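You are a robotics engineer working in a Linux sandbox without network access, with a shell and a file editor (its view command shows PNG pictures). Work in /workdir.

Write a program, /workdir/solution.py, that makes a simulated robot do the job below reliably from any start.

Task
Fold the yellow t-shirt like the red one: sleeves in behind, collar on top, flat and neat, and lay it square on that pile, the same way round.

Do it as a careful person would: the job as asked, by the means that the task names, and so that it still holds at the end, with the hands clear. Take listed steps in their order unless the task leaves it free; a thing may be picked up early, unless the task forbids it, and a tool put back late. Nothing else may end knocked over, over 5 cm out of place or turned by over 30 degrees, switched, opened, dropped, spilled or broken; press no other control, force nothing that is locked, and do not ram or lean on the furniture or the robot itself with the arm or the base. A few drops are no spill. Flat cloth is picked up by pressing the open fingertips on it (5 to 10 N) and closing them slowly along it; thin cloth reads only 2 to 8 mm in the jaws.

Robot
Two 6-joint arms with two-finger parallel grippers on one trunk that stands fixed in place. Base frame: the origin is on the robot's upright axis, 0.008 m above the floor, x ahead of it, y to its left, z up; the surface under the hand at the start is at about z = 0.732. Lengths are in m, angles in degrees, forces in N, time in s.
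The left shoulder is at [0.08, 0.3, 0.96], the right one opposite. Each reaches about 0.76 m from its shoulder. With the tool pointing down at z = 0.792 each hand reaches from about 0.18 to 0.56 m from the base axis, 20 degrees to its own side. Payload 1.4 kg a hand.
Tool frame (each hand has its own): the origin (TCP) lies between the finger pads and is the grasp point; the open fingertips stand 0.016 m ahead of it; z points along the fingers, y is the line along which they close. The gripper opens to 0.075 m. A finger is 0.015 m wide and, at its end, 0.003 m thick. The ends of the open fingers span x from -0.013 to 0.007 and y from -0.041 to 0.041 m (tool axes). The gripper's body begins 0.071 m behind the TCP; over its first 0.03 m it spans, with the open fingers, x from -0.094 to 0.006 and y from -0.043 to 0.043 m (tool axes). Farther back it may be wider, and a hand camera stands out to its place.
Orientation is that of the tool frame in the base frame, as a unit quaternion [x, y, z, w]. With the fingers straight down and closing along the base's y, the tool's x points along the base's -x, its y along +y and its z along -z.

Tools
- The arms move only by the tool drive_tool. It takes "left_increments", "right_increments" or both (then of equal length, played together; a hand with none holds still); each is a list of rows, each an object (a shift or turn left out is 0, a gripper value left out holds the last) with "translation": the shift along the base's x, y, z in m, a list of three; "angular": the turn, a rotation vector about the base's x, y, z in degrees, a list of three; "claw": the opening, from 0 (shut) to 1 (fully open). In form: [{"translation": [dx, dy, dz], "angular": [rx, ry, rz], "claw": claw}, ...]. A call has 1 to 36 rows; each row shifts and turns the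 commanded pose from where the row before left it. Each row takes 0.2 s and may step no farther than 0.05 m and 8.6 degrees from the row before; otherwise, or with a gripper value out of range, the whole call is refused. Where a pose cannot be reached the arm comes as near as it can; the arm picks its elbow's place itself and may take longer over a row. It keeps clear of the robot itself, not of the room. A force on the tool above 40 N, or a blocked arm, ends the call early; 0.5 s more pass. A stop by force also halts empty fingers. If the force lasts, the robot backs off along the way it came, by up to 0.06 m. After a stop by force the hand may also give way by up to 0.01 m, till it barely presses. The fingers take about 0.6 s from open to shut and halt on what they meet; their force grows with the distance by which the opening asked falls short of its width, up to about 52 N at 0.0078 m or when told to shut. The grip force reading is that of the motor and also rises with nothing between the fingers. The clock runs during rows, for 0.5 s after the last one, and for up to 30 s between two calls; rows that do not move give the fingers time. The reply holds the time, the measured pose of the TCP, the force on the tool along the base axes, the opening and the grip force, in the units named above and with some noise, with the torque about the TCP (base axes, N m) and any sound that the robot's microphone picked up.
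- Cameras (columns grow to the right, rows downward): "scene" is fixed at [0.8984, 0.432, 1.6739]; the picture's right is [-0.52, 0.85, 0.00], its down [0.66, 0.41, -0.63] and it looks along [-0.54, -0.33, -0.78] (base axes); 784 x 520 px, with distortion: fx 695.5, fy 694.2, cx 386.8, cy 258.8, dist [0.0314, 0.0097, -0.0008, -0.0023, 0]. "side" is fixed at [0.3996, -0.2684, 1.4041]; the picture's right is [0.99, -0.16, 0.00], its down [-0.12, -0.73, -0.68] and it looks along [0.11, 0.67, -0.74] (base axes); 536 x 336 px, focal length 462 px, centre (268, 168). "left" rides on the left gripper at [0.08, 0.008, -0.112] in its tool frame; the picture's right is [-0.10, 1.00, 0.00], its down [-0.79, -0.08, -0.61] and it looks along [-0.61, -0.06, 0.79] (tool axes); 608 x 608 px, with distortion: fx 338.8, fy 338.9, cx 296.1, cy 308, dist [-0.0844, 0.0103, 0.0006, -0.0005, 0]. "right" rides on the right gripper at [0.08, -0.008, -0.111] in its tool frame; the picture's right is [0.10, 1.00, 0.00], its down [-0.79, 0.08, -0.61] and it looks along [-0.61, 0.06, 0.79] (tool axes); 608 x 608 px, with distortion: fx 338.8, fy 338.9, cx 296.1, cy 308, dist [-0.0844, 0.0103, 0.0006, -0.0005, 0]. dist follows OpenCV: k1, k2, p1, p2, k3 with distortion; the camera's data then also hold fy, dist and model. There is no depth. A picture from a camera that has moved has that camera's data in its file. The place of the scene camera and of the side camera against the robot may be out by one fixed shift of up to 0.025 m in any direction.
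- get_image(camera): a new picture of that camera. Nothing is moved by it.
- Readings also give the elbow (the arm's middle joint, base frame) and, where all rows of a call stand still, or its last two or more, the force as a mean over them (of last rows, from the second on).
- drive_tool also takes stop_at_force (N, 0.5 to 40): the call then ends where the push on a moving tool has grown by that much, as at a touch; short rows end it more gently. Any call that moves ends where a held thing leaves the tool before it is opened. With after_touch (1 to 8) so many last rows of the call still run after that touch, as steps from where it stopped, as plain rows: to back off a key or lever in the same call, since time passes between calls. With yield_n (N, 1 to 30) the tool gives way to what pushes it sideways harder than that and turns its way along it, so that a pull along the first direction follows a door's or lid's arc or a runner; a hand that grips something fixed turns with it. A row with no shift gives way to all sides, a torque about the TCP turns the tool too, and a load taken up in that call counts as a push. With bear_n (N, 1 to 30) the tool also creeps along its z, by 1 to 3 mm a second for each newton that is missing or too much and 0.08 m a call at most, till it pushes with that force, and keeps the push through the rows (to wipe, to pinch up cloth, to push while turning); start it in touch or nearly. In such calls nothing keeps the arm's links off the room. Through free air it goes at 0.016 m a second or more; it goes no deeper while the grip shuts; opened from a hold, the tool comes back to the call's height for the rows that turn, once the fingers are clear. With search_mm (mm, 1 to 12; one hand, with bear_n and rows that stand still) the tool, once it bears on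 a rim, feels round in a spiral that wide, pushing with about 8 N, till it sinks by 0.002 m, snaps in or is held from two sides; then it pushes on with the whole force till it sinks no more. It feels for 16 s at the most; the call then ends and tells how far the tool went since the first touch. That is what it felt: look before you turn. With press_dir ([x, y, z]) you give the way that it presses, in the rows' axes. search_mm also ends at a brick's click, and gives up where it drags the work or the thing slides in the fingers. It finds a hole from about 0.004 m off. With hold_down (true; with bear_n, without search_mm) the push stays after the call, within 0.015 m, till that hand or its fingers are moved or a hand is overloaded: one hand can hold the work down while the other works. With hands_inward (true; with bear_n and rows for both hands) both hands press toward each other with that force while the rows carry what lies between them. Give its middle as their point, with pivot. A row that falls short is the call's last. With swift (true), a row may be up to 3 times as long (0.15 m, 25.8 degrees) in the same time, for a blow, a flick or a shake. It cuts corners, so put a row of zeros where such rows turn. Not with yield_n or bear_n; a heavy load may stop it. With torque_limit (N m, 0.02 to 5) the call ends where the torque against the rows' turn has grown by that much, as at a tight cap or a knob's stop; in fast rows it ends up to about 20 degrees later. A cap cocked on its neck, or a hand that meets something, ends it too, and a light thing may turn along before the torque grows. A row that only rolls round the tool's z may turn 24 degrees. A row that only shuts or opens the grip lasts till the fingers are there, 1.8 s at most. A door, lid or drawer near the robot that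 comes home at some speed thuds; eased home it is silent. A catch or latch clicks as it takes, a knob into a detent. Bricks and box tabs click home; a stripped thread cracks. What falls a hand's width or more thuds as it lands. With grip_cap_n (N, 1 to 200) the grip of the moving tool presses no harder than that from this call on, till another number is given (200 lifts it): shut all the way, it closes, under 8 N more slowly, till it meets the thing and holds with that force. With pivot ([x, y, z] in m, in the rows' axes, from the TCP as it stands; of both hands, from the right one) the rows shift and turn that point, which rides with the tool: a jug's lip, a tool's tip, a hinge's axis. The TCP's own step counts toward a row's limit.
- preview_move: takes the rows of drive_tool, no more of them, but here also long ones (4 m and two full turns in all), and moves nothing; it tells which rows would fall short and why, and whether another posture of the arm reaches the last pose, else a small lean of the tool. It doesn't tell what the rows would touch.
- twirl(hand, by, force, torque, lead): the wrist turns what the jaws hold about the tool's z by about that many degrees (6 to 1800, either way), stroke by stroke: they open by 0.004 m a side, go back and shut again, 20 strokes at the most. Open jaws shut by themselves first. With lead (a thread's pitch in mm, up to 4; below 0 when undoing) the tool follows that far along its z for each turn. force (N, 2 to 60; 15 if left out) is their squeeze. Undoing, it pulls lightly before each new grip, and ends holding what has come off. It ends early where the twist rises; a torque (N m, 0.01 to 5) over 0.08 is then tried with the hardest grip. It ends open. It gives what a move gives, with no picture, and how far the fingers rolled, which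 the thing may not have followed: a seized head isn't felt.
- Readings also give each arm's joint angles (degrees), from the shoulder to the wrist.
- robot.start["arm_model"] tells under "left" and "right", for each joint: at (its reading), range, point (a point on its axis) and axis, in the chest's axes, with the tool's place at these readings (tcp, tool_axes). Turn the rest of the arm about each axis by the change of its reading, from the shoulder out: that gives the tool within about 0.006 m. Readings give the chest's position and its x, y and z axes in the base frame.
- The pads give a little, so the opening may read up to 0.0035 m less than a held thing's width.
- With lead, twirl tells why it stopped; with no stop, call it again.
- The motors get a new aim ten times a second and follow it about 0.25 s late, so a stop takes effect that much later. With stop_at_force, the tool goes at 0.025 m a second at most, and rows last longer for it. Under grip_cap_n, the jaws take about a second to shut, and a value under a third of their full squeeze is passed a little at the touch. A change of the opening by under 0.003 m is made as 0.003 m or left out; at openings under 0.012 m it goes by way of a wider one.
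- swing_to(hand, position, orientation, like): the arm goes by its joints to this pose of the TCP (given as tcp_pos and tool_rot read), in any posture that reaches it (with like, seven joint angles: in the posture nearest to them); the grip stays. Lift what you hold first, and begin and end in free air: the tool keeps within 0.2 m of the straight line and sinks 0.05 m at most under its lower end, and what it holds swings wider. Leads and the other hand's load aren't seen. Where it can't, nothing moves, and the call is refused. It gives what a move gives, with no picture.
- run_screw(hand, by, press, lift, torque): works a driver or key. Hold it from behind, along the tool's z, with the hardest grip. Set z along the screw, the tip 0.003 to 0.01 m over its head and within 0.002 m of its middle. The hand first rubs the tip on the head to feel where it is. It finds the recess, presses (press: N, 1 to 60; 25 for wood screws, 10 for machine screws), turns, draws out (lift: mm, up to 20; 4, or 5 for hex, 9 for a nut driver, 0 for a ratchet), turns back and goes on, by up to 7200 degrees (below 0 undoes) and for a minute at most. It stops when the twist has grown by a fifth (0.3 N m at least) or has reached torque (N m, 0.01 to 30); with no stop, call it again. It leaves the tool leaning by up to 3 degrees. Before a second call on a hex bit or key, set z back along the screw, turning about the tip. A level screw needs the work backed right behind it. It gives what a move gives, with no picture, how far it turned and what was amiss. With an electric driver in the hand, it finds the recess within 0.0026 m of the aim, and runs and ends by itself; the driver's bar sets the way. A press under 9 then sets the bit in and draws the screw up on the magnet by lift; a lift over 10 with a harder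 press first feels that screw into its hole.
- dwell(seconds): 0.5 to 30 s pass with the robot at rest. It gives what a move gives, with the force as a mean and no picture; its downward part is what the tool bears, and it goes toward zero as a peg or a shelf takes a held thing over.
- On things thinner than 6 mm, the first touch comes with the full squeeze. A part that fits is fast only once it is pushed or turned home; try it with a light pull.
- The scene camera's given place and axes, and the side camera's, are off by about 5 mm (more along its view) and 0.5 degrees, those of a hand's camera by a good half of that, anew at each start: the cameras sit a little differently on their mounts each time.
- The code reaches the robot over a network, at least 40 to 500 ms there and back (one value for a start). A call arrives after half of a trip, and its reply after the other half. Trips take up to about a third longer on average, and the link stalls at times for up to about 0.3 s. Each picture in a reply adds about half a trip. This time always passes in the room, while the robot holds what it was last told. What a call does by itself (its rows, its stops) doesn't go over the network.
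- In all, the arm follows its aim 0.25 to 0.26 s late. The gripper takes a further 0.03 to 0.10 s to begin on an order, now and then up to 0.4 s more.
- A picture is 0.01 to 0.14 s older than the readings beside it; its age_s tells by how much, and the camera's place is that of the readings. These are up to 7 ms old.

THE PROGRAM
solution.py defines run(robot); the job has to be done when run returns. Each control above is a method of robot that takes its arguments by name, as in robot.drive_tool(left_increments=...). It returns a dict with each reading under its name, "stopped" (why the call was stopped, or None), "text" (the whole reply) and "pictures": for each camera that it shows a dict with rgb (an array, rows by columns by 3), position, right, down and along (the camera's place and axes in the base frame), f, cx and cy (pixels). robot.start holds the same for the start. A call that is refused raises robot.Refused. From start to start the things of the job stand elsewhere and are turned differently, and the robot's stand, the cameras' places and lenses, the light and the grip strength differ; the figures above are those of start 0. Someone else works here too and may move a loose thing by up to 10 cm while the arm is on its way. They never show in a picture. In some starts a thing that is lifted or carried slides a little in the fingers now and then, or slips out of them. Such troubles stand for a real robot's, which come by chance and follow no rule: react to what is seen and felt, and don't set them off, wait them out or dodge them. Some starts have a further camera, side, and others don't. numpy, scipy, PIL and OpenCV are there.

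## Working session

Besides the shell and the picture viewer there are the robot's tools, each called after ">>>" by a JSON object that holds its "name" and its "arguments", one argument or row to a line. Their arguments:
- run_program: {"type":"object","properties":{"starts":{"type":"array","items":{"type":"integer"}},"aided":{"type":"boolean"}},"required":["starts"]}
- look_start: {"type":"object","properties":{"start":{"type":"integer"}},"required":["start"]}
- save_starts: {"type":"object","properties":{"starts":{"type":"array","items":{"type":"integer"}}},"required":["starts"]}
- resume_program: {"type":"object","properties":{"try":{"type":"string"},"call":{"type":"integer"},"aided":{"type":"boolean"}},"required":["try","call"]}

Start 0 reads:
t: 0.0
left_tcp_pos: [0.3787, 0.3013, 0.9454]
left_tool_rot: [0.0, 1.0, 0.006, 0.002]
left_force: [0.3, 0.1, 0.7]
left_wrist_torque: [0.04, 0.0, 0.01]
left_grip_width: 0.0749
left_finger_force: 0.0
left_joint angles: [0.1, 20.1, 0.0, 88.8, 71.0, 90.7, 0.1]
left_elbow: [0.171, 0.2999, 1.2082]
right_tcp_pos: [0.2708, -0.0398, 0.945]
right_tool_rot: [-0.002, 1.0, -0.001, 0.004]
right_force: [0.1, 0.3, 0.1]
right_wrist_torque: [0.0, 0.03, 0.02]
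right_grip_width: 0.0749
right_finger_force: 0.0
right_joint angles: [45.8, 20.4, 0.0, 88.3, 71.0, 90.4, 45.6]
right_elbow: [0.138, -0.2188, 1.2072]
chest position: [-0.0002, 0.0001, 0.9599]
chest axes: [[1.0, -0.0001, 0.0], [0.0001, 1.0, 0.0], [0.0, 0.0, 1.0]]
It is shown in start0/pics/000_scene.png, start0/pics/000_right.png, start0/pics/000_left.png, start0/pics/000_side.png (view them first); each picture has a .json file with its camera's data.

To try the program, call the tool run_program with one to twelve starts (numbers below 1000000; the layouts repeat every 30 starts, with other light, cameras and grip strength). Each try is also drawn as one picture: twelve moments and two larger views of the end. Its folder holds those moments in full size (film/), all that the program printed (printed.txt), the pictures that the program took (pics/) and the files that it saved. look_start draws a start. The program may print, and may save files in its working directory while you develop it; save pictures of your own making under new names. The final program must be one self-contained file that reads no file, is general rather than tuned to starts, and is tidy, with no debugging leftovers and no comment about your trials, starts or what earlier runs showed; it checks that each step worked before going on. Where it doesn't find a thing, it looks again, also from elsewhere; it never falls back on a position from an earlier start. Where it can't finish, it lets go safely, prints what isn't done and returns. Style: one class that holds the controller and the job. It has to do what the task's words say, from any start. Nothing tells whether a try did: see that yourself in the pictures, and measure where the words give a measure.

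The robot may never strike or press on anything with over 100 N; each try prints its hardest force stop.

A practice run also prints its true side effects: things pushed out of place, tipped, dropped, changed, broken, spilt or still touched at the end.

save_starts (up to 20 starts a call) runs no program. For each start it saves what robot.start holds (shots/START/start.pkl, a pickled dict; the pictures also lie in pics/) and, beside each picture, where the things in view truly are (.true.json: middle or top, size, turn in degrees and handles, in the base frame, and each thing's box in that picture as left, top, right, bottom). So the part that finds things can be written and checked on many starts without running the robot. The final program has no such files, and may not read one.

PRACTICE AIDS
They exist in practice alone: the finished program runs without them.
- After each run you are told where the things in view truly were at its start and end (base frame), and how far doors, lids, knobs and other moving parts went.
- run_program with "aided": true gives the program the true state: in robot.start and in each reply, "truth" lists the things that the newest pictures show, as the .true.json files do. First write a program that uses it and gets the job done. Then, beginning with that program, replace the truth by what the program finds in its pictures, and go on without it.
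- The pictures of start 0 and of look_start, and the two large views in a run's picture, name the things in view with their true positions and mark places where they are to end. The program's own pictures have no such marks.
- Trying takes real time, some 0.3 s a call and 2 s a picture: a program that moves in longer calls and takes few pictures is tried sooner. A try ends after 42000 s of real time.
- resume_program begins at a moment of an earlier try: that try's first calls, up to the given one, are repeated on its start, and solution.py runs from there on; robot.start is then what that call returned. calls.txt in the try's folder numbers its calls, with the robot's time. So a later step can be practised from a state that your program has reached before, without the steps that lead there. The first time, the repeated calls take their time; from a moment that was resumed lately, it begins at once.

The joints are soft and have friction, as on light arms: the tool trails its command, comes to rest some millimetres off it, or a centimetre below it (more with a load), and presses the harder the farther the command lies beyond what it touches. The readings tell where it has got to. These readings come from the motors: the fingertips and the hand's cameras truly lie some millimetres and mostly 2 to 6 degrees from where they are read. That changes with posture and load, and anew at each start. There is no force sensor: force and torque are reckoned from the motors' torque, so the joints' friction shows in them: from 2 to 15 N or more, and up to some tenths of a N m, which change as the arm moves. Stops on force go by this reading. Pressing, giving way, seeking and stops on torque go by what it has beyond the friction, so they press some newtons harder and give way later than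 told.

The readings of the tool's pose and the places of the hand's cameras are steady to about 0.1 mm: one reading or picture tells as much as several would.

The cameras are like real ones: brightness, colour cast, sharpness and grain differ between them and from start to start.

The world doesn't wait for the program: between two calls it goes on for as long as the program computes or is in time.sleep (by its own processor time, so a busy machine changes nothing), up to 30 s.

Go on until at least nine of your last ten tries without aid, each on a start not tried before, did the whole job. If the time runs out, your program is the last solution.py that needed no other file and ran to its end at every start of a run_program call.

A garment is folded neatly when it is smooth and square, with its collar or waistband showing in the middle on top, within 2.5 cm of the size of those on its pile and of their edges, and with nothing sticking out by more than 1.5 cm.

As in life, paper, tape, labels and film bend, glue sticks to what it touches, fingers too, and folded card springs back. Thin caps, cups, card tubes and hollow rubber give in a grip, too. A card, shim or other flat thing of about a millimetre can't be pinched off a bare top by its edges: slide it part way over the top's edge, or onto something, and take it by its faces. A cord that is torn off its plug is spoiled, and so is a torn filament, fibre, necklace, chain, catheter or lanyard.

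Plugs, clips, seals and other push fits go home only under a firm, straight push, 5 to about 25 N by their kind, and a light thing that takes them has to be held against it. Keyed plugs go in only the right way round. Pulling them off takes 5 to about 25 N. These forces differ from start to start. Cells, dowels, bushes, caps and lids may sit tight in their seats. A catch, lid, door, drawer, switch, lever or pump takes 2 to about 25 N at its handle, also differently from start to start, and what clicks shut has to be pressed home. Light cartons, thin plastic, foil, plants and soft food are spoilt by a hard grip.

```bash
cd /workdir && ls -laR . | head -60 && cat start0/pics/*.json; nproc; free -g; python3 -c "import cv2, scipy, numpy; print(cv2.__version__, scipy.__version__, numpy.__version__)"; pip list 2>/dev/null | head -80
```

```text
.:
total 16
drwxr-xr-x  4 agent agent 4096 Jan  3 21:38 .
drwxr-xr-x 22 root  root  4096 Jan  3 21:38 ..
drwxr-xr-x  2 agent agent 4096 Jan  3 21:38 pics
drwxr-xr-x  3 agent agent 4096 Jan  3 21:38 start0

./pics:
total 8
drwxr-xr-x 2 agent agent 4096 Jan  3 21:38 .
drwxr-xr-x 4 agent agent 4096 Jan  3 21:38 ..

./start0:
total 12
drwxr-xr-x 3 agent agent 4096 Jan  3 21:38 .
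drwxr-xr-x 4 agent agent 4096 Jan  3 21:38 ..
drwxr-xr-x 2 agent agent 4096 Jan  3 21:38 pics

./start0/pics:
total 1772
drwxr-xr-x 2 agent agent   4096 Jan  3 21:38 .
drwxr-xr-x 3 agent agent   4096 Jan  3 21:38 ..
-rw-r--r-- 1 agent agent    278 Jan  1  1970 000_left.json
-rw-r--r-- 1 agent agent 497714 Jan  1  1970 000_left.png
-rw-r--r-- 1 agent agent    277 Jan  1  1970 000_right.json
-rw-r--r-- 1 agent agent 473431 Jan  1  1970 000_right.png
-rw-r--r-- 1 agent agent    274 Jan  1  1970 000_scene.json
-rw-r--r-- 1 agent agent 521905 Jan  1  1970 000_scene.png
-rw-r--r-- 1 agent agent    198 Jan  1  1970 000_side.json
-rw-r--r-- 1 agent agent 287933 Jan  1  1970 000_side.png
{"position": [0.2982, 0.3081, 1.0569], "right": [0.0974, 0.9952, 0.0128], "down": [0.7848, -0.0847, 0.6139], "along": [0.6121, -0.0498, -0.7892], "f": 338.8, "cx": 296.1, "cy": 308.0, "fy": 338.9, "dist": [-0.0844, 0.0103, 0.0006, -0.0005, 0], "model": "radial", "age_s": 0.032}{"position": [0.1903, -0.0468, 1.0572], "right": [-0.1008, 0.9949, -0.0025], "down": [0.782, 0.0807, 0.618], "along": [0.6151, 0.0603, -0.7861], "f": 338.8, "cx": 296.1, "cy": 308.0, "fy": 338.9, "dist": [-0.0844, 0.0103, 0.0006, -0.0005, 0], "model": "radial", "age_s": 0.024}{"position": [0.8984, 0.432, 1.6739], "right": [-0.5234, 0.8521, 0.0], "down": [0.6617, 0.4064, -0.63], "along": [-0.5368, -0.3297, -0.7766], "f": 695.5, "cx": 386.8, "cy": 258.8, "fy": 694.2, "dist": [0.0314, 0.0097, -0.0008, -0.0023, 0], "model": "radial", "age_s": 0.039}{"position": [0.3996, -0.2684, 1.4041], "right": [0.9863, -0.1648, 0.0], "down": [-0.1212, -0.7257, -0.6772], "along": [0.1116, 0.668, -0.7358], "f": 461.6, "cx": 268.0, "cy": 168.0, "age_s": 0.038}2
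               total        used        free      shared  buff/cache   available
Mem:               3           0           3           0           0           3
Swap:              0           0           0
4.12.0 1.16.1 2.3.5
```

View /workdir/start0/pics/000_scene.png

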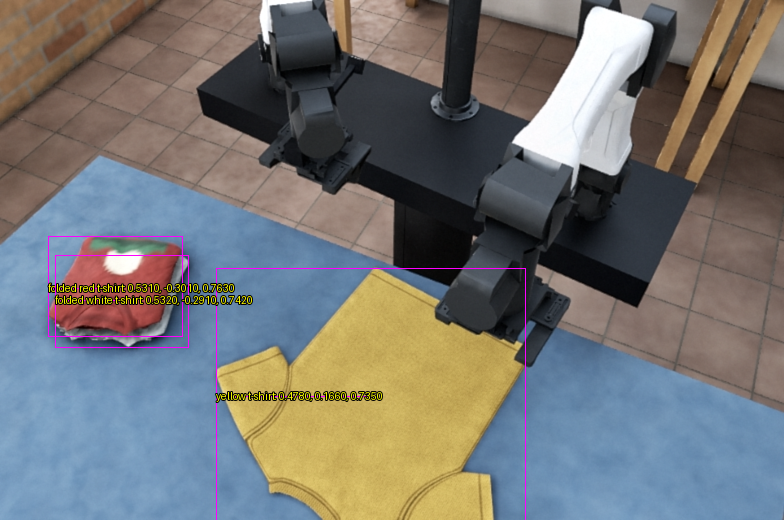

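View /workdir/start0/pics/000_right.png

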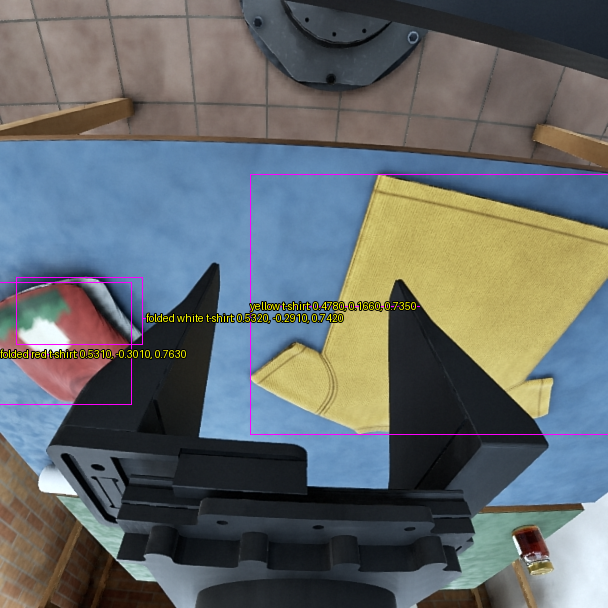

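View /workdir/start0/pics/000_left.png

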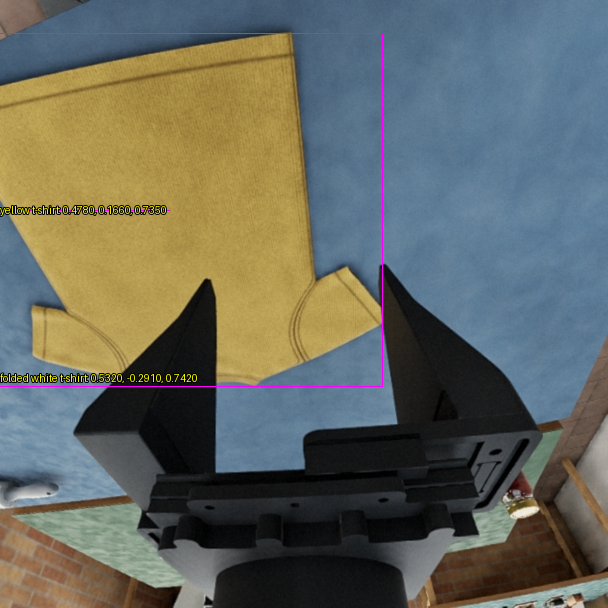

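View /workdir/start0/pics/000_side.png

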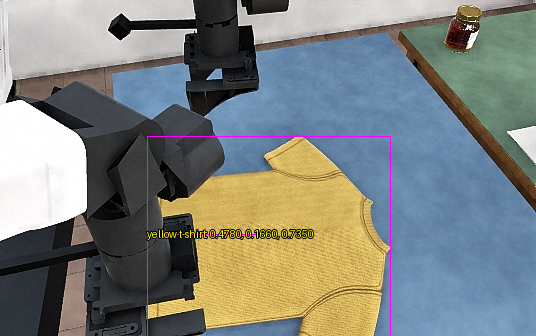

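>>> {"name": "save_starts", "arguments": {
  "starts": [0,1,2,3,4,5,6,7,8,9,10,11,12,13,14,15,16,17,18,19]
}}

```text
shots/0: start.pkl, pics/000_scene.true.json, pics/000_right.true.json, pics/000_left.true.json, pics/000_side.true.json
shots/1: start.pkl, pics/000_scene.true.json, pics/000_right.true.json, pics/000_left.true.json, pics/000_side.true.json
shots/2: start.pkl, pics/000_scene.true.json, pics/000_right.true.json, pics/000_left.true.json, pics/000_side.true.json
shots/3: start.pkl, pics/000_scene.true.json, pics/000_right.true.json, pics/000_left.true.json, pics/000_side.true.json
shots/4: start.pkl, pics/000_scene.true.json, pics/000_right.true.json, pics/000_left.true.json, pics/000_side.true.json
shots/5: start.pkl, pics/000_scene.true.json, pics/000_right.true.json, pics/000_left.true.json, pics/000_side.true.json
shots/6: start.pkl, pics/000_scene.true.json, pics/000_right.true.json, pics/000_left.true.json, pics/000_side.true.json
shots/7: start.pkl, pics/000_scene.true.json, pics/000_right.true.json, pics/000_left.true.json, pics/000_side.true.json
shots/8: start.pkl, pics/000_scene.true.json, pics/000_right.true.json, pics/000_left.true.json, pics/000_side.true.json
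shots/9: start.pkl, pics/000_scene.true.json, pics/000_right.true.json, pics/000_left.true.json, pics/000_side.true.json
shots/10: start.pkl, pics/000_scene.true.json, pics/000_right.true.json, pics/000_left.true.json, pics/000_side.true.json
shots/11: start.pkl, pics/000_scene.true.json, pics/000_right.true.json, pics/000_left.true.json, pics/000_side.true.json
shots/12: start.pkl, pics/000_scene.true.json, pics/000_right.true.json, pics/000_left.true.json, pics/000_side.true.json
shots/13: start.pkl, pics/000_scene.true.json, pics/000_right.true.json, pics/000_left.true.json, pics/000_side.true.json
shots/14: start.pkl, pics/000_scene.true.json, pics/000_right.true.json, pics/000_left.true.json, pics/000_side.true.json
shots/15: start.pkl, pics/000_scene.true.json, pics/000_right.true.json, pics/000_left.true.json, pics/000_side.true.json
shots/16: start.pkl, pics/000_scene.true.json, pics/000_right.true.json, pics/000_left.true.json, pics/000_side.true.json
shots/17: start.pkl, pics/000_scene.true.json, pics/000_right.true.json, pics/000_left.true.json, pics/000_side.true.json
shots/18: start.pkl, pics/000_scene.true.json, pics/000_right.true.json, pics/000_left.true.json, pics/000_side.true.json
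shots/19: start.pkl, pics/000_scene.true.json, pics/000_right.true.json, pics/000_left.true.json, pics/000_side.true.json
```

```bash
cd /workdir && ls shots/0 shots/0/pics && cat shots/0/pics/*.true.json && python3 -c "
import pickle,numpy as np
s=pickle.load(open('shots/0/start.pkl','rb'))
for k,v in s.items():
    if k=='pictures':
        for c,p in v.items(): print(c,{a:(b if a!='rgb' else b.shape) for a,b in p.items()})
    else: print(k,v)
"
python3 -c "
import cv2,numpy as np
ims=[cv2.resize(cv2.imread(f'shots/{i}/pics/000_scene.png'),(392,260)) for i in range(20)]
for i,m in enumerate(ims): cv2.putText(m,str(i),(5,20),0,0.7,(255,255,255),2)
cv2.imwrite('pics/all_scene.png',np.vstack([np.hstack(ims[r*4:r*4+4]) for r in range(5)]))
"
```

```text
shots/0:
pics
start.pkl

shots/0/pics:
000_left.json
000_left.png
000_left.true.json
000_right.json
000_right.png
000_right.true.json
000_scene.json
000_scene.png
000_scene.true.json
000_side.json
000_side.png
000_side.true.json
{"time_s": 0.0, "things": [{"name": "yellow t-shirt", "centre": [0.478, 0.166, 0.735], "corners": [[0.268, 0.023, 0.734], [0.571, -0.067, 0.735], [0.587, 0.393, 0.735], [0.278, 0.324, 0.735]], "top_z": 0.741, "own_corners": [[0.268, 0.023, 0.734], [0.278, 0.324, 0.735], [0.587, 0.393, 0.735], [0.571, -0.067, 0.735]], "lies_open": 1.0, "neck": [0.658, 0.161, 0.734], "box": [-40, 33, 382, 386]}, {"name": "folded red t-shirt", "centre": [0.531, -0.301, 0.763], "size": [0.18, 0.199, 0.02], "yaw": -64.0, "tilt": 0, "foot_top_z": [0.753, 0.773]}, {"name": "folded white t-shirt", "centre": [0.532, -0.291, 0.742], "size": [0.18, 0.199, 0.02], "yaw": -66.0, "tilt": 0, "foot_top_z": [0.73, 0.755], "box": [-40, 360, -31, 391]}]}{"time_s": 0.0, "things": [{"name": "yellow t-shirt", "centre": [0.478, 0.166, 0.735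], "corners": [[0.268, 0.023, 0.734], [0.571, -0.067, 0.735], [0.587, 0.393, 0.735], [0.278, 0.324, 0.735]], "top_z": 0.741, "own_corners": [[0.268, 0.023, 0.734], [0.278, 0.324, 0.735], [0.587, 0.393, 0.735], [0.571, -0.067, 0.735]], "lies_open": 1.0, "neck": [0.658, 0.161, 0.734], "box": [250, 174, 629, 434]}, {"name": "folded red t-shirt", "centre": [0.531, -0.301, 0.763], "size": [0.18, 0.199, 0.02], "yaw": -64.0, "tilt": 0, "foot_top_z": [0.753, 0.773], "box": [-25, 282, 131, 404]}, {"name": "folded white t-shirt", "centre": [0.532, -0.291, 0.742], "size": [0.18, 0.199, 0.02], "yaw": -66.0, "tilt": 0, "foot_top_z": [0.73, 0.755], "box": [16, 277, 142, 344]}]}{"time_s": 0.0, "things": [{"name": "yellow t-shirt", "centre": [0.478, 0.166, 0.735], "corners": [[0.268, 0.023, 0.734], [0.571, -0.067, 0.735], [0.587, 0.393, 0.735], [0.278, 0.324, 0.735]], "top_z": 0.741, "own_corners": [[0.268, 0.023, 0.734], [0.278, 0.324, 0.735], [0.587, 0.393, 0.735], [0.571, -0.067, 0.735]], "lies_open": 1.0, "neck": [0.658, 0.161, 0.734], "box": [216, 268, 525, 523]}, {"name": "folded red t-shirt", "centre": [0.531, -0.301, 0.763], "size": [0.18, 0.199, 0.02], "yaw": -64.0, "tilt": 0, "foot_top_z": [0.753, 0.773], "box": [48, 236, 182, 336]}, {"name": "folded white t-shirt", "centre": [0.532, -0.291, 0.742], "size": [0.18, 0.199, 0.02], "yaw": -66.0, "tilt": 0, "foot_top_z": [0.73, 0.755], "box": [55, 255, 188, 347]}]}{"time_s": 0.0, "things": [{"name": "yellow t-shirt", "centre": [0.478, 0.166, 0.735], "corners": [[0.268, 0.023, 0.734], [0.571, -0.067, 0.735], [0.587, 0.393, 0.735], [0.278, 0.324, 0.735]], "top_z": 0.741, "own_corners": [[0.268, 0.023, 0.734], [0.278, 0.324, 0.735], [0.587, 0.393, 0.735], [0.571, -0.067, 0.735]], "lies_open": 1.0, "neck": [0.658, 0.161, 0.734], "box":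 [147, 136, 390, 336]}, {"name": "folded red t-shirt", "centre": [0.531, -0.301, 0.763], "size": [0.18, 0.199, 0.02], "yaw": -64.0, "tilt": 0, "foot_top_z": [0.753, 0.773]}, {"name": "folded white t-shirt", "centre": [0.532, -0.291, 0.742], "size": [0.18, 0.199, 0.02], "yaw": -66.0, "tilt": 0, "foot_top_z": [0.73, 0.755]}]}stopped None
text t: 0.0
left_tcp_pos: [0.3787, 0.3013, 0.9454]
left_tool_rot: [0.0, 1.0, 0.006, 0.002]
left_force: [0.3, 0.1, 0.7]
left_wrist_torque: [0.04, 0.0, 0.01]
left_grip_width: 0.0749
left_finger_force: 0.0
left_joint angles: [0.1, 20.1, 0.0, 88.8, 71.0, 90.7, 0.1]
left_elbow: [0.171, 0.2999, 1.2082]
right_tcp_pos: [0.2708, -0.0398, 0.945]
right_tool_rot: [-0.002, 1.0, -0.001, 0.004]
right_force: [0.1, 0.3, 0.1]
right_wrist_torque: [0.0, 0.03, 0.02]
right_grip_width: 0.0749
right_finger_force: 0.0
right_joint angles: [45.8, 20.4, 0.0, 88.3, 71.0, 90.4, 45.6]
right_elbow: [0.138, -0.2188, 1.2072]
chest position: [-0.0002, 0.0001, 0.9599]
chest axes: [[1.0, -0.0001, 0.0], [0.0001, 1.0, 0.0], [0.0, 0.0, 1.0]]
t 0.0
left_tcp_pos [0.3787, 0.3013, 0.9454]
left_tool_rot [0.0, 1.0, 0.006, 0.002]
left_force [0.3, 0.1, 0.7]
left_wrist_torque [0.04, 0.0, 0.01]
left_grip_width 0.0749
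left_finger_force 0.0
left_joint angles [0.1, 20.1, 0.0, 88.8, 71.0, 90.7, 0.1]
left_elbow [0.171, 0.2999, 1.2082]
right_tcp_pos [0.2708, -0.0398, 0.945]
right_tool_rot [-0.002, 1.0, -0.001, 0.004]
right_force [0.1, 0.3, 0.1]
right_wrist_torque [0.0, 0.03, 0.02]
right_grip_width 0.0749
right_finger_force 0.0
right_joint angles [45.8, 20.4, 0.0, 88.3, 71.0, 90.4, 45.6]
right_elbow [0.138, -0.2188, 1.2072]
chest position [-0.0002, 0.0001, 0.9599]
chest axes [[1.0, -0.0001, 0.0], [0.0001, 1.0, 0.0], [0.0, 0.0, 1.0]]
scene {'position': array([0.8984, 0.432 , 1.6739]), 'right': array([-0.5234,  0.8521,  0.    ]), 'down': array([ 0.6617,  0.4064, -0.63  ]), 'along': array([-0.5368, -0.3297, -0.7766]), 'f': 695.5, 'cx': 386.8, 'cy': 258.8, 'fy': 694.2, 'dist': array([ 0.0314,  0.0097, -0.0008, -0.0023,  0.    ]), 'model': 'radial', 'age_s': 0.039, 'rgb': (520, 784, 3)}
right {'position': array([ 0.1903, -0.0468,  1.0572]), 'right': array([-0.1008,  0.9949, -0.0025]), 'down': array([0.782 , 0.0807, 0.618 ]), 'along': array([ 0.6151,  0.0603, -0.7861]), 'f': 338.8, 'cx': 296.1, 'cy': 308.0, 'fy': 338.9, 'dist': array([-0.0844,  0.0103,  0.0006, -0.0005,  0.    ]), 'model': 'radial', 'age_s': 0.024, 'rgb': (608, 608, 3)}
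left {'position': array([0.2982, 0.3081, 1.0569]), 'right': array([0.0974, 0.9952, 0.0128]), 'down': array([ 0.7848, -0.0847,  0.6139]), 'along': array([ 0.6121, -0.0498, -0.7892]), 'f': 338.8, 'cx': 296.1, 'cy': 308.0, 'fy': 338.9, 'dist': array([-0.0844,  0.0103,  0.0006, -0.0005,  0.    ]), 'model': 'radial', 'age_s': 0.032, 'rgb': (608, 608, 3)}
side {'position': array([ 0.3996, -0.2684,  1.4041]), 'right': array([ 0.9863, -0.1648,  0.    ]), 'down': array([-0.1212, -0.7257, -0.6772]), 'along': array([ 0.1116,  0.668 , -0.7358]), 'f': 461.6, 'cx': 268.0, 'cy': 168.0, 'age_s': 0.038, 'rgb': (336, 536, 3)}
arm_model {'left': {'at': [0.13, 20.06, 0.0, 88.78, 70.96, 90.71, 0.13], 'range': [[-148.0, 173.0], [-88.0, 118.0], [0.0, 0.0], [2.0, 175.0], [-88.0, 88.0], [2.0, 178.0], [-118.0, 118.0]], 'point': [[0.06, 0.3, -0.0409], [0.08, 0.2999, 0.0], [0.08, 0.2999, 0.0], [0.1705, 0.2997, 0.248], [0.4218, 0.2991, 0.2257], [0.4616, 0.2991, 0.1518], [0.4222, 0.2996, 0.1164]], 'axis': [[0.0, 0.0, -1.0], [0.0023, 1.0, 0.0], [0.0, 0.0, 0.0], [0.0023, 1.0, 0.0], [0.0023, 1.0, 0.0], [1.0, -0.0023, 0.0036], [-0.0037, -0.0123, 0.9999]], 'slides': [False, False, False, False, False, False, False], 'tcp': [0.3787, 0.3012, -0.0148], 'tool_axes': [[-1.0, 0.0, -0.0037], [0.0, 0.9999, 0.0123], [0.0037, 0.0123, -0.9999]]}, 'right': {'at': [45.83, 20.45, 0.0, 88.26, 71.04, 90.37, 45.64], 'range': [[-148.0, 173.0], [-88.0, 118.0], [0.0, 0.0], [2.0, 175.0], [-88.0, 88.0], [2.0, 178.0], [-118.0, 118.0]], 'point': [[0.06, -0.3, -0.0409], [0.0739, -0.2856, 0.0], [0.0739, -0.2856, 0.0], [0.1382, -0.2195, 0.2474], [0.3133, -0.0392, 0.2256], [0.3411, -0.0107, 0.1518], [0.3138, -0.0391, 0.1163]], 'axis': [[0.0, 0.0, 1.0], [-0.7172, 0.6968, 0.0], [0.0, 0.0, 0.0], [-0.7172, 0.6968, 0.0], [-0.7172, 0.6968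, 0.0], [-0.6968, -0.7172, -0.0042], [0.0076, -0.0015, -1.0]], 'slides': [False, False, False, False, False, False, False], 'tcp': [0.2708, -0.0394, -0.015], 'tool_axes': [[-1.0, -0.0032, -0.0076], [-0.0032, 1.0, -0.0015], [0.0076, -0.0015, -1.0]]}}
```

View /workdir/pics/all_scene.png

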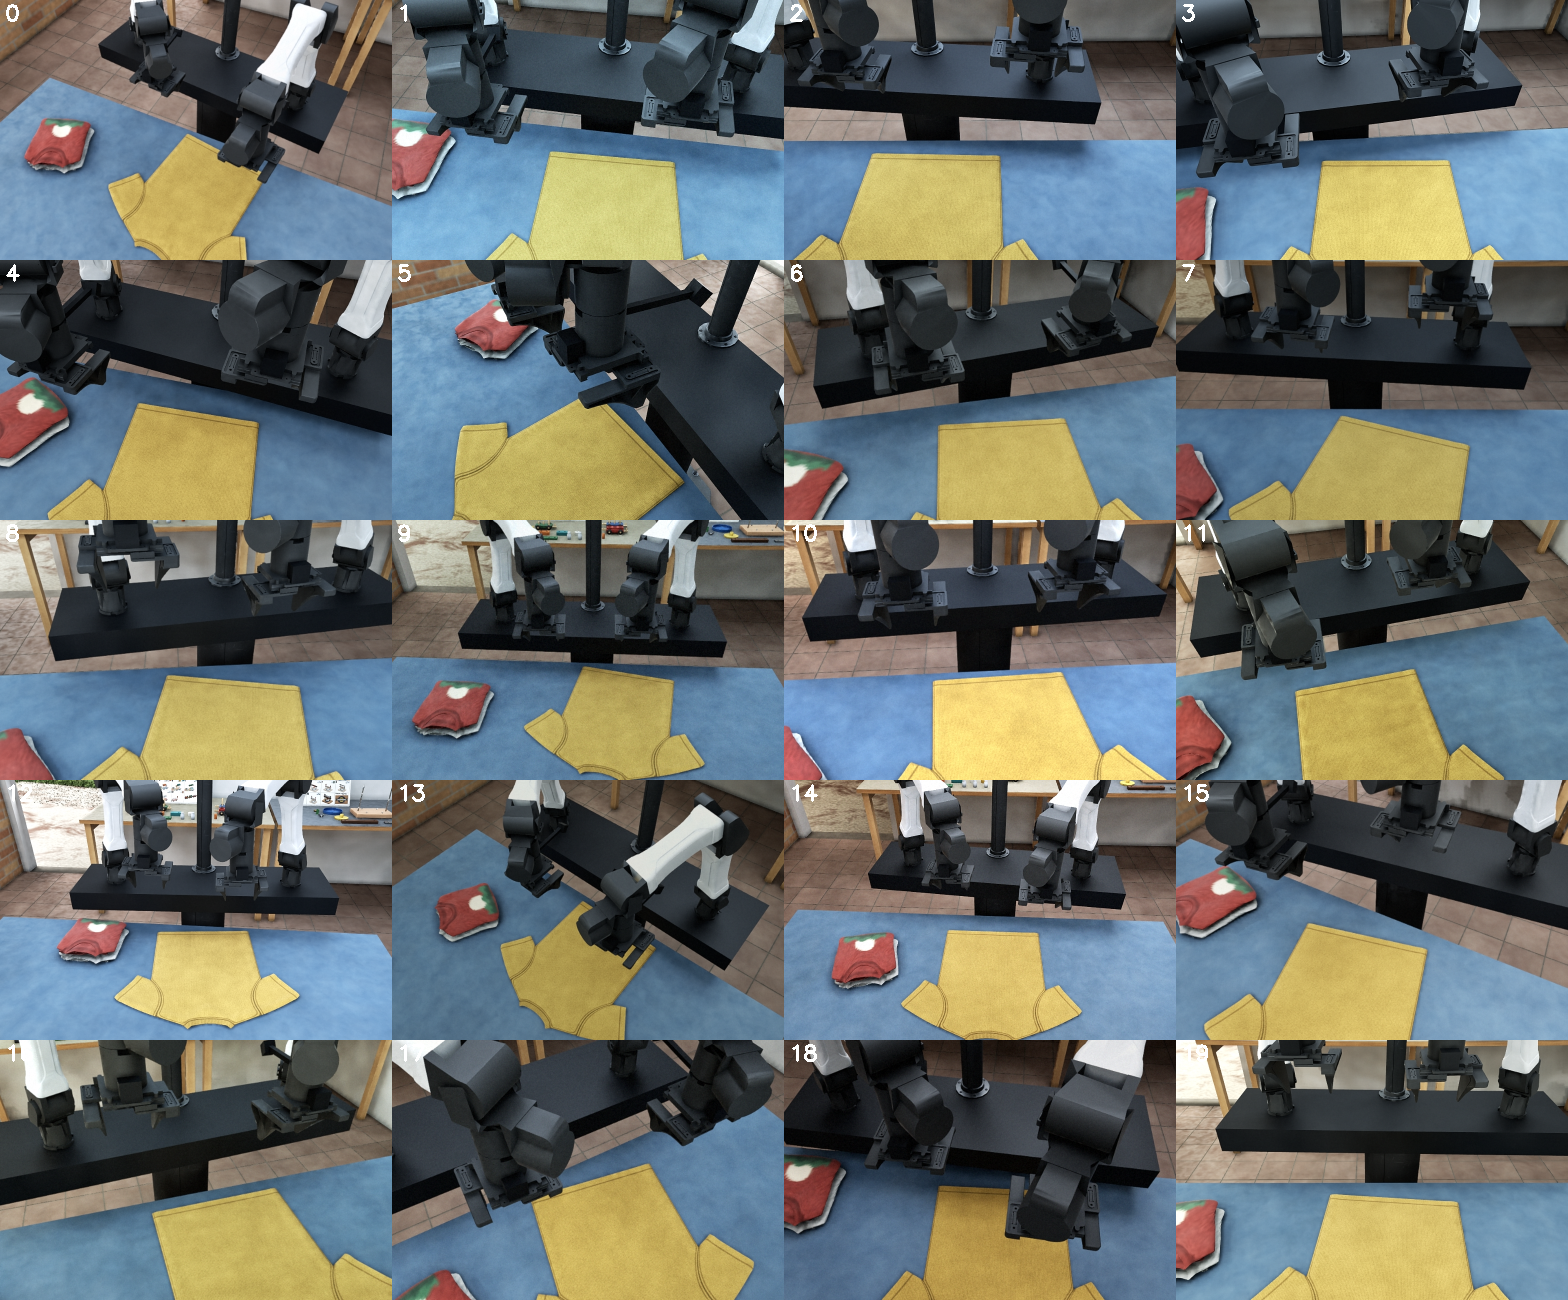

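```bash
cd /workdir && cat > tab.py <<'E'
import json,glob,pickle,numpy as np
for i in range(20):
    T={}
    for f in glob.glob(f'shots/{i}/pics/*.true.json'):
        for t in json.load(open(f))['things']: T[t['name']]=t
    s=pickle.load(open(f'shots/{i}/start.pkl','rb'))
    y=T['yellow t-shirt']; c=np.array(y['own_corners']); n=np.array(y['neck']); hem=(c[0]+c[1])/2
    ax=n-hem
    r=T.get('folded red t-shirt',{}); w=T.get('folded white t-shirt',{})
    print(i,'hem',hem.round(3),'ang %.1f'%np.degrees(np.arctan2(ax[1],ax[0])),'L %.3f W %.3f span %.3f'%(np.linalg.norm(ax),np.linalg.norm(c[0]-c[1]),np.linalg.norm(c[2]-c[3])),'red',r.get('centre'),r.get('size'),r.get('yaw'),'wh',w.get('centre'),w.get('yaw'),[k for k in T if 't-shirt' not in k or k not in('yellow t-shirt','folded red t-shirt','folded white t-shirt')],list(s['pictures']), s['left_tcp_pos'],s['right_tcp_pos'],s['chest position'])
E
python3 tab.py
```

```text
0 hem [0.273 0.174 0.734] ang -1.9 L 0.385 W 0.301 span 0.460 red [0.531, -0.301, 0.763] [0.18, 0.199, 0.02] -64.0 wh [0.532, -0.291, 0.742] -66.0 [] ['scene', 'right', 'left', 'side'] [0.3787, 0.3013, 0.9454] [0.2708, -0.0398, 0.945] [-0.0002, 0.0001, 0.9599]
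1 hem [0.237 0.032 0.736] ang 3.4 L 0.385 W 0.302 span 0.460 red [0.324, -0.447, 0.764] [0.18, 0.199, 0.02] -92.0 wh [0.329, -0.442, 0.743] -94.0 [] ['scene', 'right', 'left', 'side'] [0.305, 0.1372, 0.9794] [0.3526, -0.1742, 0.9464] [-0.0, 0.0001, 0.9599]
2 hem [0.244 0.066 0.74 ] ang 3.5 L 0.385 W 0.302 span 0.461 red [0.545, -0.316, 0.768] [0.18, 0.199, 0.02] -116.0 wh [0.546, -0.311, 0.747] -119.0 [] ['scene', 'right', 'left', 'side'] [0.2997, 0.2584, 1.0247] [0.2676, -0.0543, 0.9495] [0.0, 0.0001, 0.96]
3 hem [0.237 0.081 0.738] ang -10.8 L 0.386 W 0.301 span 0.461 red [0.35, -0.381, 0.766] [0.18, 0.199, 0.02] -87.0 wh [0.355, -0.373, 0.745] -90.0 [] ['scene', 'right', 'left', 'side'] [0.3065, 0.1301, 0.9866] [0.3612, -0.1549, 0.9483] [0.0, 0.0001, 0.9599]
4 hem [0.22  0.008 0.748] ang 8.8 L 0.385 W 0.302 span 0.461 red [0.391, -0.372, 0.777] [0.18, 0.199, 0.02] -114.0 wh [0.392, -0.368, 0.756] -117.0 [] ['scene', 'right', 'left', 'side'] [0.2927, 0.1602, 1.0167] [0.3507, -0.174, 0.9588] [0.0001, 0.0002, 0.9601]
5 hem [0.21  0.081 0.738] ang 10.9 L 0.384 W 0.301 span 0.460 red [0.386, -0.381, 0.767] [0.18, 0.199, 0.02] -58.0 wh [0.386, -0.374, 0.746] -61.0 [] ['scene', 'right', 'left', 'side'] [0.2965, 0.152, 1.0176] [0.3118, -0.1157, 0.9494] [0.0, 0.0, 0.9602]
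6 hem [ 0.269 -0.048  0.74 ] ang -12.8 L 0.385 W 0.302 span 0.460 red [0.344, -0.508, 0.768] [0.18, 0.199, 0.02] -122.0 wh [0.346, -0.507, 0.747] -124.0 [] ['scene', 'right', 'left', 'side'] [0.2686, 0.0513, 0.9514] [0.3169, -0.2336, 0.95] [-0.0002, -0.0002, 0.9601]
7 hem [0.288 0.141 0.752] ang -14.0 L 0.385 W 0.301 span 0.460 red [0.506, -0.295, 0.78] [0.18, 0.199, 0.02] -48.0 wh [0.505, -0.292, 0.76] -51.0 [] ['scene', 'right', 'left', 'side'] [0.2757, 0.1897, 1.0191] [0.2689, -0.0522, 0.9634] [0.0001, -0.0001, 0.9599]
8 hem [ 0.238 -0.052  0.736] ang -18.6 L 0.385 W 0.302 span 0.460 red [0.431, -0.512, 0.765] [0.18, 0.199, 0.02] -61.0 wh [0.43, -0.509, 0.744] -63.0 [] ['scene', 'right', 'left', 'side'] [0.2735, 0.0041, 0.9483] [0.3062, -0.2486, 1.03] [-0.0001, -0.0002, 0.96]
9 hem [0.21  0.126 0.749] ang -11.1 L 0.385 W 0.302 span 0.460 red [0.404, -0.373, 0.777] [0.18, 0.199, 0.02] -91.0 wh [0.41, -0.368, 0.757] -94.0 [] ['scene', 'right', 'left', 'side'] [0.3064, 0.1291, 0.9602] [0.3126, -0.1156, 0.9599] [-0.0, -0.0, 0.9601]
10 hem [ 0.278 -0.01   0.734] ang -1.9 L 0.385 W 0.301 span 0.460 red [0.503, -0.448, 0.763] [0.18, 0.199, 0.02] -56.0 wh [0.503, -0.446, 0.742] -59.0 [] ['scene', 'right', 'left', 'side'] [0.3217, 0.0926, 0.9449] [0.348, -0.1835, 0.9444] [-0.0, 0.0001, 0.9599]
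11 hem [ 0.29  -0.077  0.748] ang -1.4 L 0.386 W 0.301 span 0.460 red [0.366, -0.484, 0.777] [0.18, 0.199, 0.02] -60.0 wh [0.366, -0.478, 0.756] -63.0 [] ['scene', 'right', 'left', 'side'] [0.2654, 0.058, 1.0057] [0.3378, -0.2036, 0.9592] [-0.0, 0.0, 0.9601]
12 hem [0.194 0.006 0.736] ang 3.5 L 0.385 W 0.302 span 0.460 red [0.271, -0.335, 0.764] [0.18, 0.199, 0.02] -95.0 wh [0.276, -0.33, 0.743] -97.0 [] ['scene', 'right', 'left', 'side'] [0.3187, 0.105, 0.946] [0.3052, -0.1347, 0.9708] [0.0001, -0.0, 0.9599]
13 hem [0.203 0.085 0.746] ang 1.1 L 0.385 W 0.301 span 0.460 red [0.492, -0.323, 0.774] [0.18, 0.199, 0.02] -116.0 wh [0.494, -0.32, 0.754] -119.0 [] ['scene', 'right', 'left', 'side'] [0.3384, 0.2069, 0.9565] [0.3242, -0.0818, 0.9571] [0.0001, 0.0001, 0.9601]
14 hem [0.271 0.021 0.736] ang 5.5 L 0.385 W 0.301 span 0.460 red [0.457, -0.337, 0.765] [0.18, 0.199, 0.02] -71.0 wh [0.46, -0.327, 0.745] -73.0 [] ['scene', 'right', 'left', 'side'] [0.3604, 0.1587, 0.9478] [0.3174, -0.0968, 0.9474] [0.0001, -0.0001, 0.9598]
15 hem [ 0.308 -0.003  0.74 ] ang 5.9 L 0.386 W 0.301 span 0.461 red [0.354, -0.411, 0.769] [0.18, 0.199, 0.02] -115.0 wh [0.358, -0.409, 0.748] -118.0 [] ['scene', 'right', 'left', 'side'] [0.2585, 0.0842, 1.0111] [0.3594, -0.1603, 0.9507] [0.0, 0.0, 0.9601]
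16 hem [0.25  0.01  0.743] ang -3.5 L 0.385 W 0.302 span 0.461 red [0.462, -0.487, 0.771] [0.18, 0.199, 0.02] -56.0 wh [0.461, -0.486, 0.751] -58.0 [] ['scene', 'right', 'left', 'side'] [0.3154, 0.1048, 0.9545] [0.2879, -0.1675, 1.0045] [-0.0, -0.0, 0.9601]
17 hem [0.259 0.096 0.744] ang -9.4 L 0.385 W 0.301 span 0.461 red [0.42, -0.315, 0.773] [0.18, 0.199, 0.02] -75.0 wh [0.423, -0.305, 0.752] -78.0 [] ['scene', 'right', 'left', 'side'] [0.3296, 0.2205, 0.9561] [0.3184, -0.1007, 0.9556] [0.0, 0.0, 0.9601]
18 hem [0.183 0.104 0.745] ang 5.4 L 0.385 W 0.301 span 0.461 red [0.268, -0.369, 0.773] [0.18, 0.199, 0.02] -87.0 wh [0.274, -0.364, 0.753] -90.0 [] ['scene', 'right', 'left', 'side'] [0.3467, 0.1892, 0.9546] [0.2667, -0.0474, 0.9553] [0.0, 0.0001, 0.96]
19 hem [ 0.264 -0.008  0.732] ang -4.0 L 0.385 W 0.301 span 0.460 red [0.41, -0.453, 0.761] [0.18, 0.199, 0.02] -74.0 wh [0.414, -0.443, 0.74] -77.0 [] ['scene', 'right', 'left', 'side'] [0.269, 0.0539, 1.0043] [0.2816, -0.1763, 1.0205] [0.0, -0.0002, 0.96]
```

>>> {"name": "look_start", "arguments": {
  "start": 9
}}

```text
t: 0.0
left_tcp_pos: [0.3064, 0.1291, 0.9602]
left_tool_rot: [0.002, 1.0, -0.005, -0.001]
left_force: [0.2, -0.3, -0.6]
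left_wrist_torque: [0.0, 0.01, 0.02]
left_grip_width: 0.075
left_finger_force: 0.0
left_joint angles: [30.2, 14.1, 0.0, 93.3, 72.4, 89.4, 30.0]
left_elbow: [0.1329, 0.2579, 1.2162]
right_tcp_pos: [0.3126, -0.1156, 0.9599]
right_tool_rot: [0.0, 1.0, 0.004, 0.002]
right_force: [-0.4, -1.5, 0.5]
right_wrist_torque: [0.02, -0.01, -0.01]
right_grip_width: 0.075
right_finger_force: 0.2
right_joint angles: [31.7, 16.7, 0.0, 89.9, 73.0, 89.7, 31.7]
right_elbow: [0.141, -0.25, 1.2129]
chest position: [-0.0, -0.0, 0.9601]
chest axes: [[1.0, -0.0001, 0.0], [0.0001, 1.0, 0.0], [0.0, 0.0, 1.0]]
pictures: runs/002_start9/pics/000_scene.png, runs/002_start9/pics/000_right.png, runs/002_start9/pics/000_left.png, runs/002_start9/pics/000_side.png
```

View /workdir/runs/002_start9/pics/000_scene.png

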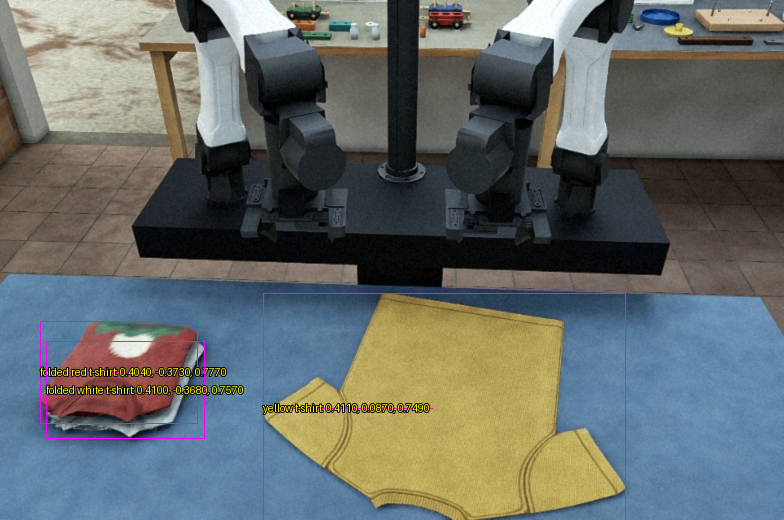

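```bash
cd /workdir && cat > ortho.py <<'E'
import numpy as np,cv2,pickle,json
def project(p,P):
    d=P-np.array(p['position'])
    z=d@np.array(p['along']); x=d@np.array(p['right'])/z; y=d@np.array(p['down'])/z
    k1,k2,p1,p2,k3=p.get('dist',[0]*5)
    r2=x*x+y*y; k=1+k1*r2+k2*r2**2+k3*r2**3
    u=(x*k+2*p1*x*y+p2*(r2+2*x*x))*p['f']+p['cx']; v=(y*k+p1*(r2+2*y*y)+2*p2*x*y)*p.get('fy',p['f'])+p['cy']
    bad=(z<0.01)|(r2>3)
    u=np.where(bad,-1e4,u);v=np.where(bad,-1e4,v)
    return u,v
def ortho(p,z,x0=0.1,x1=0.8,y0=-0.7,y1=0.5,res=0.001):
    # picture: up = +x, left = +y
    X,Y=np.meshgrid(np.arange(x1,x0,-res),np.arange(y1,y0,-res),indexing='ij')
    u,v=project(p,np.stack([X,Y,np.full_like(X,z)],-1))
    return cv2.remap(p['rgb'],u.astype('f'),v.astype('f'),cv2.INTER_CUBIC)
def load(f):
    p=json.load(open(f.replace('.png','.json'))); p['rgb']=cv2.imread(f)[...,::-1].copy(); return p
E
python3 -c "
from ortho import *
o=[]
for i,z in((14,0.736),(13,0.746)):
    s=pickle.load(open(f'shots/{i}/start.pkl','rb'))
    o.append(ortho(s['pictures']['scene'],z,0.15,0.75,-0.55,0.4,0.0008))
cv2.imwrite('pics/o.png',np.vstack(o)[...,::-1])
"
```

```text
(no output)
```

View /workdir/pics/o.png

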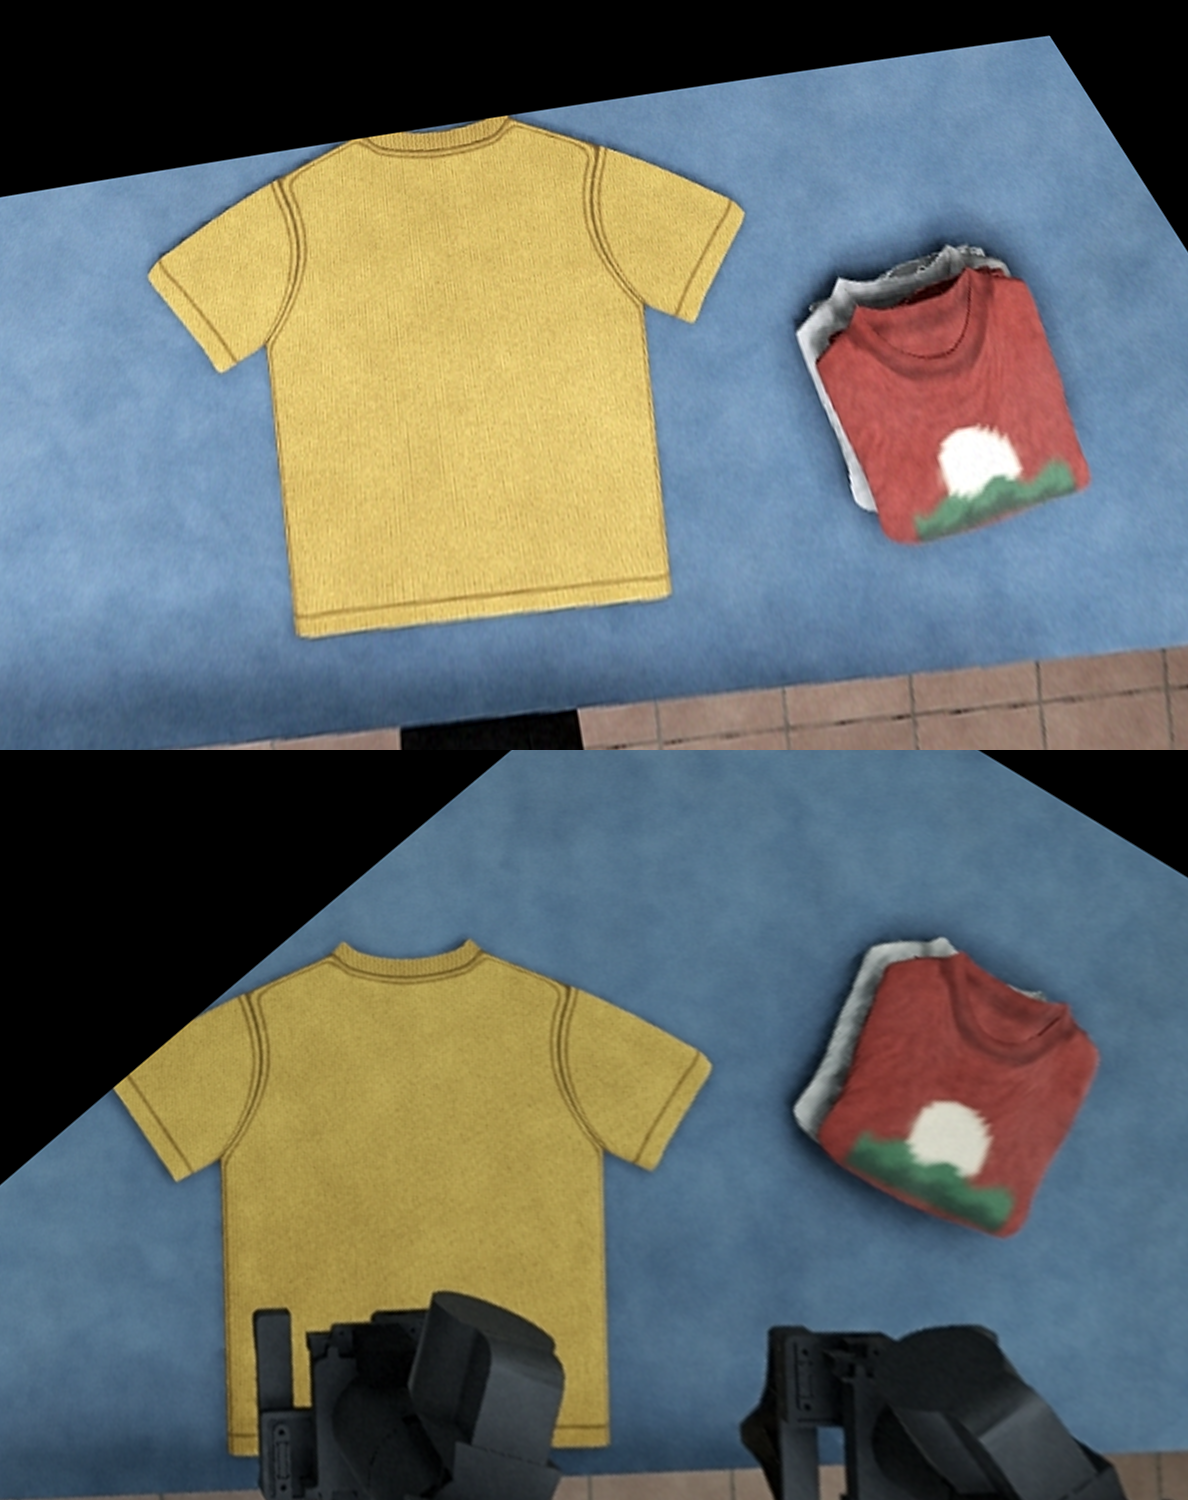

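```bash
cd /workdir && cat > kin.py <<'E'
import numpy as np,pickle
from scipy.spatial.transform import Rotation as Rot
class Arm:
    def __init__(s,m,chest):
        k=[i for i,a in enumerate(m['axis']) if np.linalg.norm(a)>0.5]
        s.k=k; s.at=np.radians(m['at'])[k]; s.rng=np.radians(m['range'])[k]
        s.pt=np.array(m['point'])[k]+chest; s.ax=np.array(m['axis'])[k]; s.ax/=np.linalg.norm(s.ax,axis=1)[:,None]
        s.tcp=np.array(m['tcp'])+chest; s.R=Rot.from_matrix(np.array(m['tool_axes']).T).as_matrix()
    def fk(s,q):
        R=np.eye(3);t=np.zeros(3);P=[];A=[]
        Rs=Rot.from_rotvec(s.ax*(q-s.at)[:,None]).as_matrix()
        for i in range(6):
            P.append(R@s.pt[i]+t);A.append(R@s.ax[i])
            t=t+R@(s.pt[i]-Rs[i]@s.pt[i]);R=R@Rs[i]
        p=R@s.tcp+t;P=np.array(P);A=np.array(A)
        return p,R@s.R,np.vstack([np.cross(A,p-P).T,A.T]),P
    def ik(s,p,R,q=None):
        q=s.at.copy() if q is None else q.copy()
        W=np.array([1,1,1,.2,.2,.2])
        for _ in range(60):
            a,B,J,_=s.fk(q)
            e=np.r_[p-a,Rot.from_matrix(R@B.T).as_rotvec()]*W
            if np.linalg.norm(e)<1e-4:break
            J=J*W[:,None]
            d=np.linalg.solve(J.T@J+1e-4*np.eye(6),J.T@e)
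            q=np.clip(q+d*min(1,.4/abs(d).max()),s.rng[:,0],s.rng[:,1])
        return q,np.linalg.norm(e)
def down(yaw,tilt=0,tdir=None):
    tdir=yaw if tdir is None else tdir
    R=Rot.from_euler('z',yaw,degrees=True).as_matrix()@np.diag([-1.,1,-1])
    a=np.radians(tdir)
    return Rot.from_rotvec(np.radians(tilt)*np.array([np.sin(a),-np.cos(a),0])).as_matrix()@R
if __name__=='__main__':
    s=pickle.load(open('shots/0/start.pkl','rb'))
    A=Arm(s['arm_model']['right'],np.array(s['chest position']))
    for z in (0.75,0.85,0.95,1.0,1.05,1.15):
      for yaw in (0,90):
        o=[]
        for tilt in (-30,-15,0,15,30,45,60,75,90):
            ok=[r for r in np.arange(0.1,0.82,0.02) if A.ik(np.array([.06+r,-.3,z]),down(yaw,tilt,0))[1]<1e-3]
            o.append('%d:%s'%(tilt,'%.2f-%.2f'%(min(ok),max(ok)) if ok else '-'))
        print(z,yaw,' '.join(o))
E
time python3 kin.py
```

```text
0.75 0 -30:0.10-0.34 -15:0.10-0.42 0:0.10-0.48 15:0.12-0.54 30:0.20-0.60 45:0.26-0.66 60:0.34-0.72 75:0.48-0.74 90:0.60-0.74
0.75 90 -30:0.10-0.38 -15:0.10-0.46 0:0.10-0.52 15:0.16-0.58 30:0.22-0.64 45:0.26-0.70 60:0.10-0.72 75:0.10-0.74 90:0.10-0.72
0.85 0 -30:0.10-0.30 -15:0.10-0.38 0:0.10-0.46 15:0.10-0.52 30:0.10-0.60 45:0.14-0.66 60:0.28-0.72 75:0.34-0.74 90:0.54-0.76
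0.85 90 -30:0.10-0.32 -15:0.10-0.42 0:0.10-0.50 15:0.10-0.58 30:0.10-0.64 45:0.10-0.70 60:0.10-0.74 75:0.10-0.76 90:0.10-0.76
0.95 0 -30:0.10-0.16 -15:0.10-0.30 0:0.10-0.40 15:0.10-0.50 30:0.10-0.56 45:0.10-0.62 60:0.16-0.70 75:0.22-0.74 90:0.34-0.76
0.95 90 -30:- -15:0.10-0.32 0:0.10-0.44 15:0.10-0.54 30:0.10-0.60 45:0.12-0.68 60:0.14-0.72 75:0.16-0.76 90:0.10-0.76
1.0 0 -30:- -15:- 0:0.10-0.34 15:0.10-0.46 30:0.10-0.54 45:0.10-0.60 60:0.12-0.68 75:0.20-0.72 90:0.24-0.76
1.0 90 -30:- -15:- 0:0.14-0.38 15:0.10-0.50 30:0.12-0.58 45:0.14-0.66 60:0.16-0.70 75:0.16-0.74 90:0.34-0.76
1.05 0 -30:- -15:- 0:- 15:0.12-0.40 30:0.10-0.50 45:0.10-0.58 60:0.10-0.66 75:0.16-0.72 90:0.22-0.74
1.05 90 -30:- -15:- 0:- 15:0.16-0.46 30:0.12-0.56 45:0.14-0.62 60:0.16-0.68 75:0.18-0.74 90:0.22-0.76
1.15 0 -30:- -15:- 0:- 15:- 30:0.22-0.36 45:0.12-0.48 60:0.10-0.58 75:0.10-0.66 90:0.18-0.72
1.15 90 -30:- -15:- 0:- 15:- 30:0.22-0.44 45:0.16-0.54 60:0.16-0.64 75:0.10-0.70 90:0.18-0.72
real	0m14.599s
user	0m14.691s
sys	0m0.064s
```

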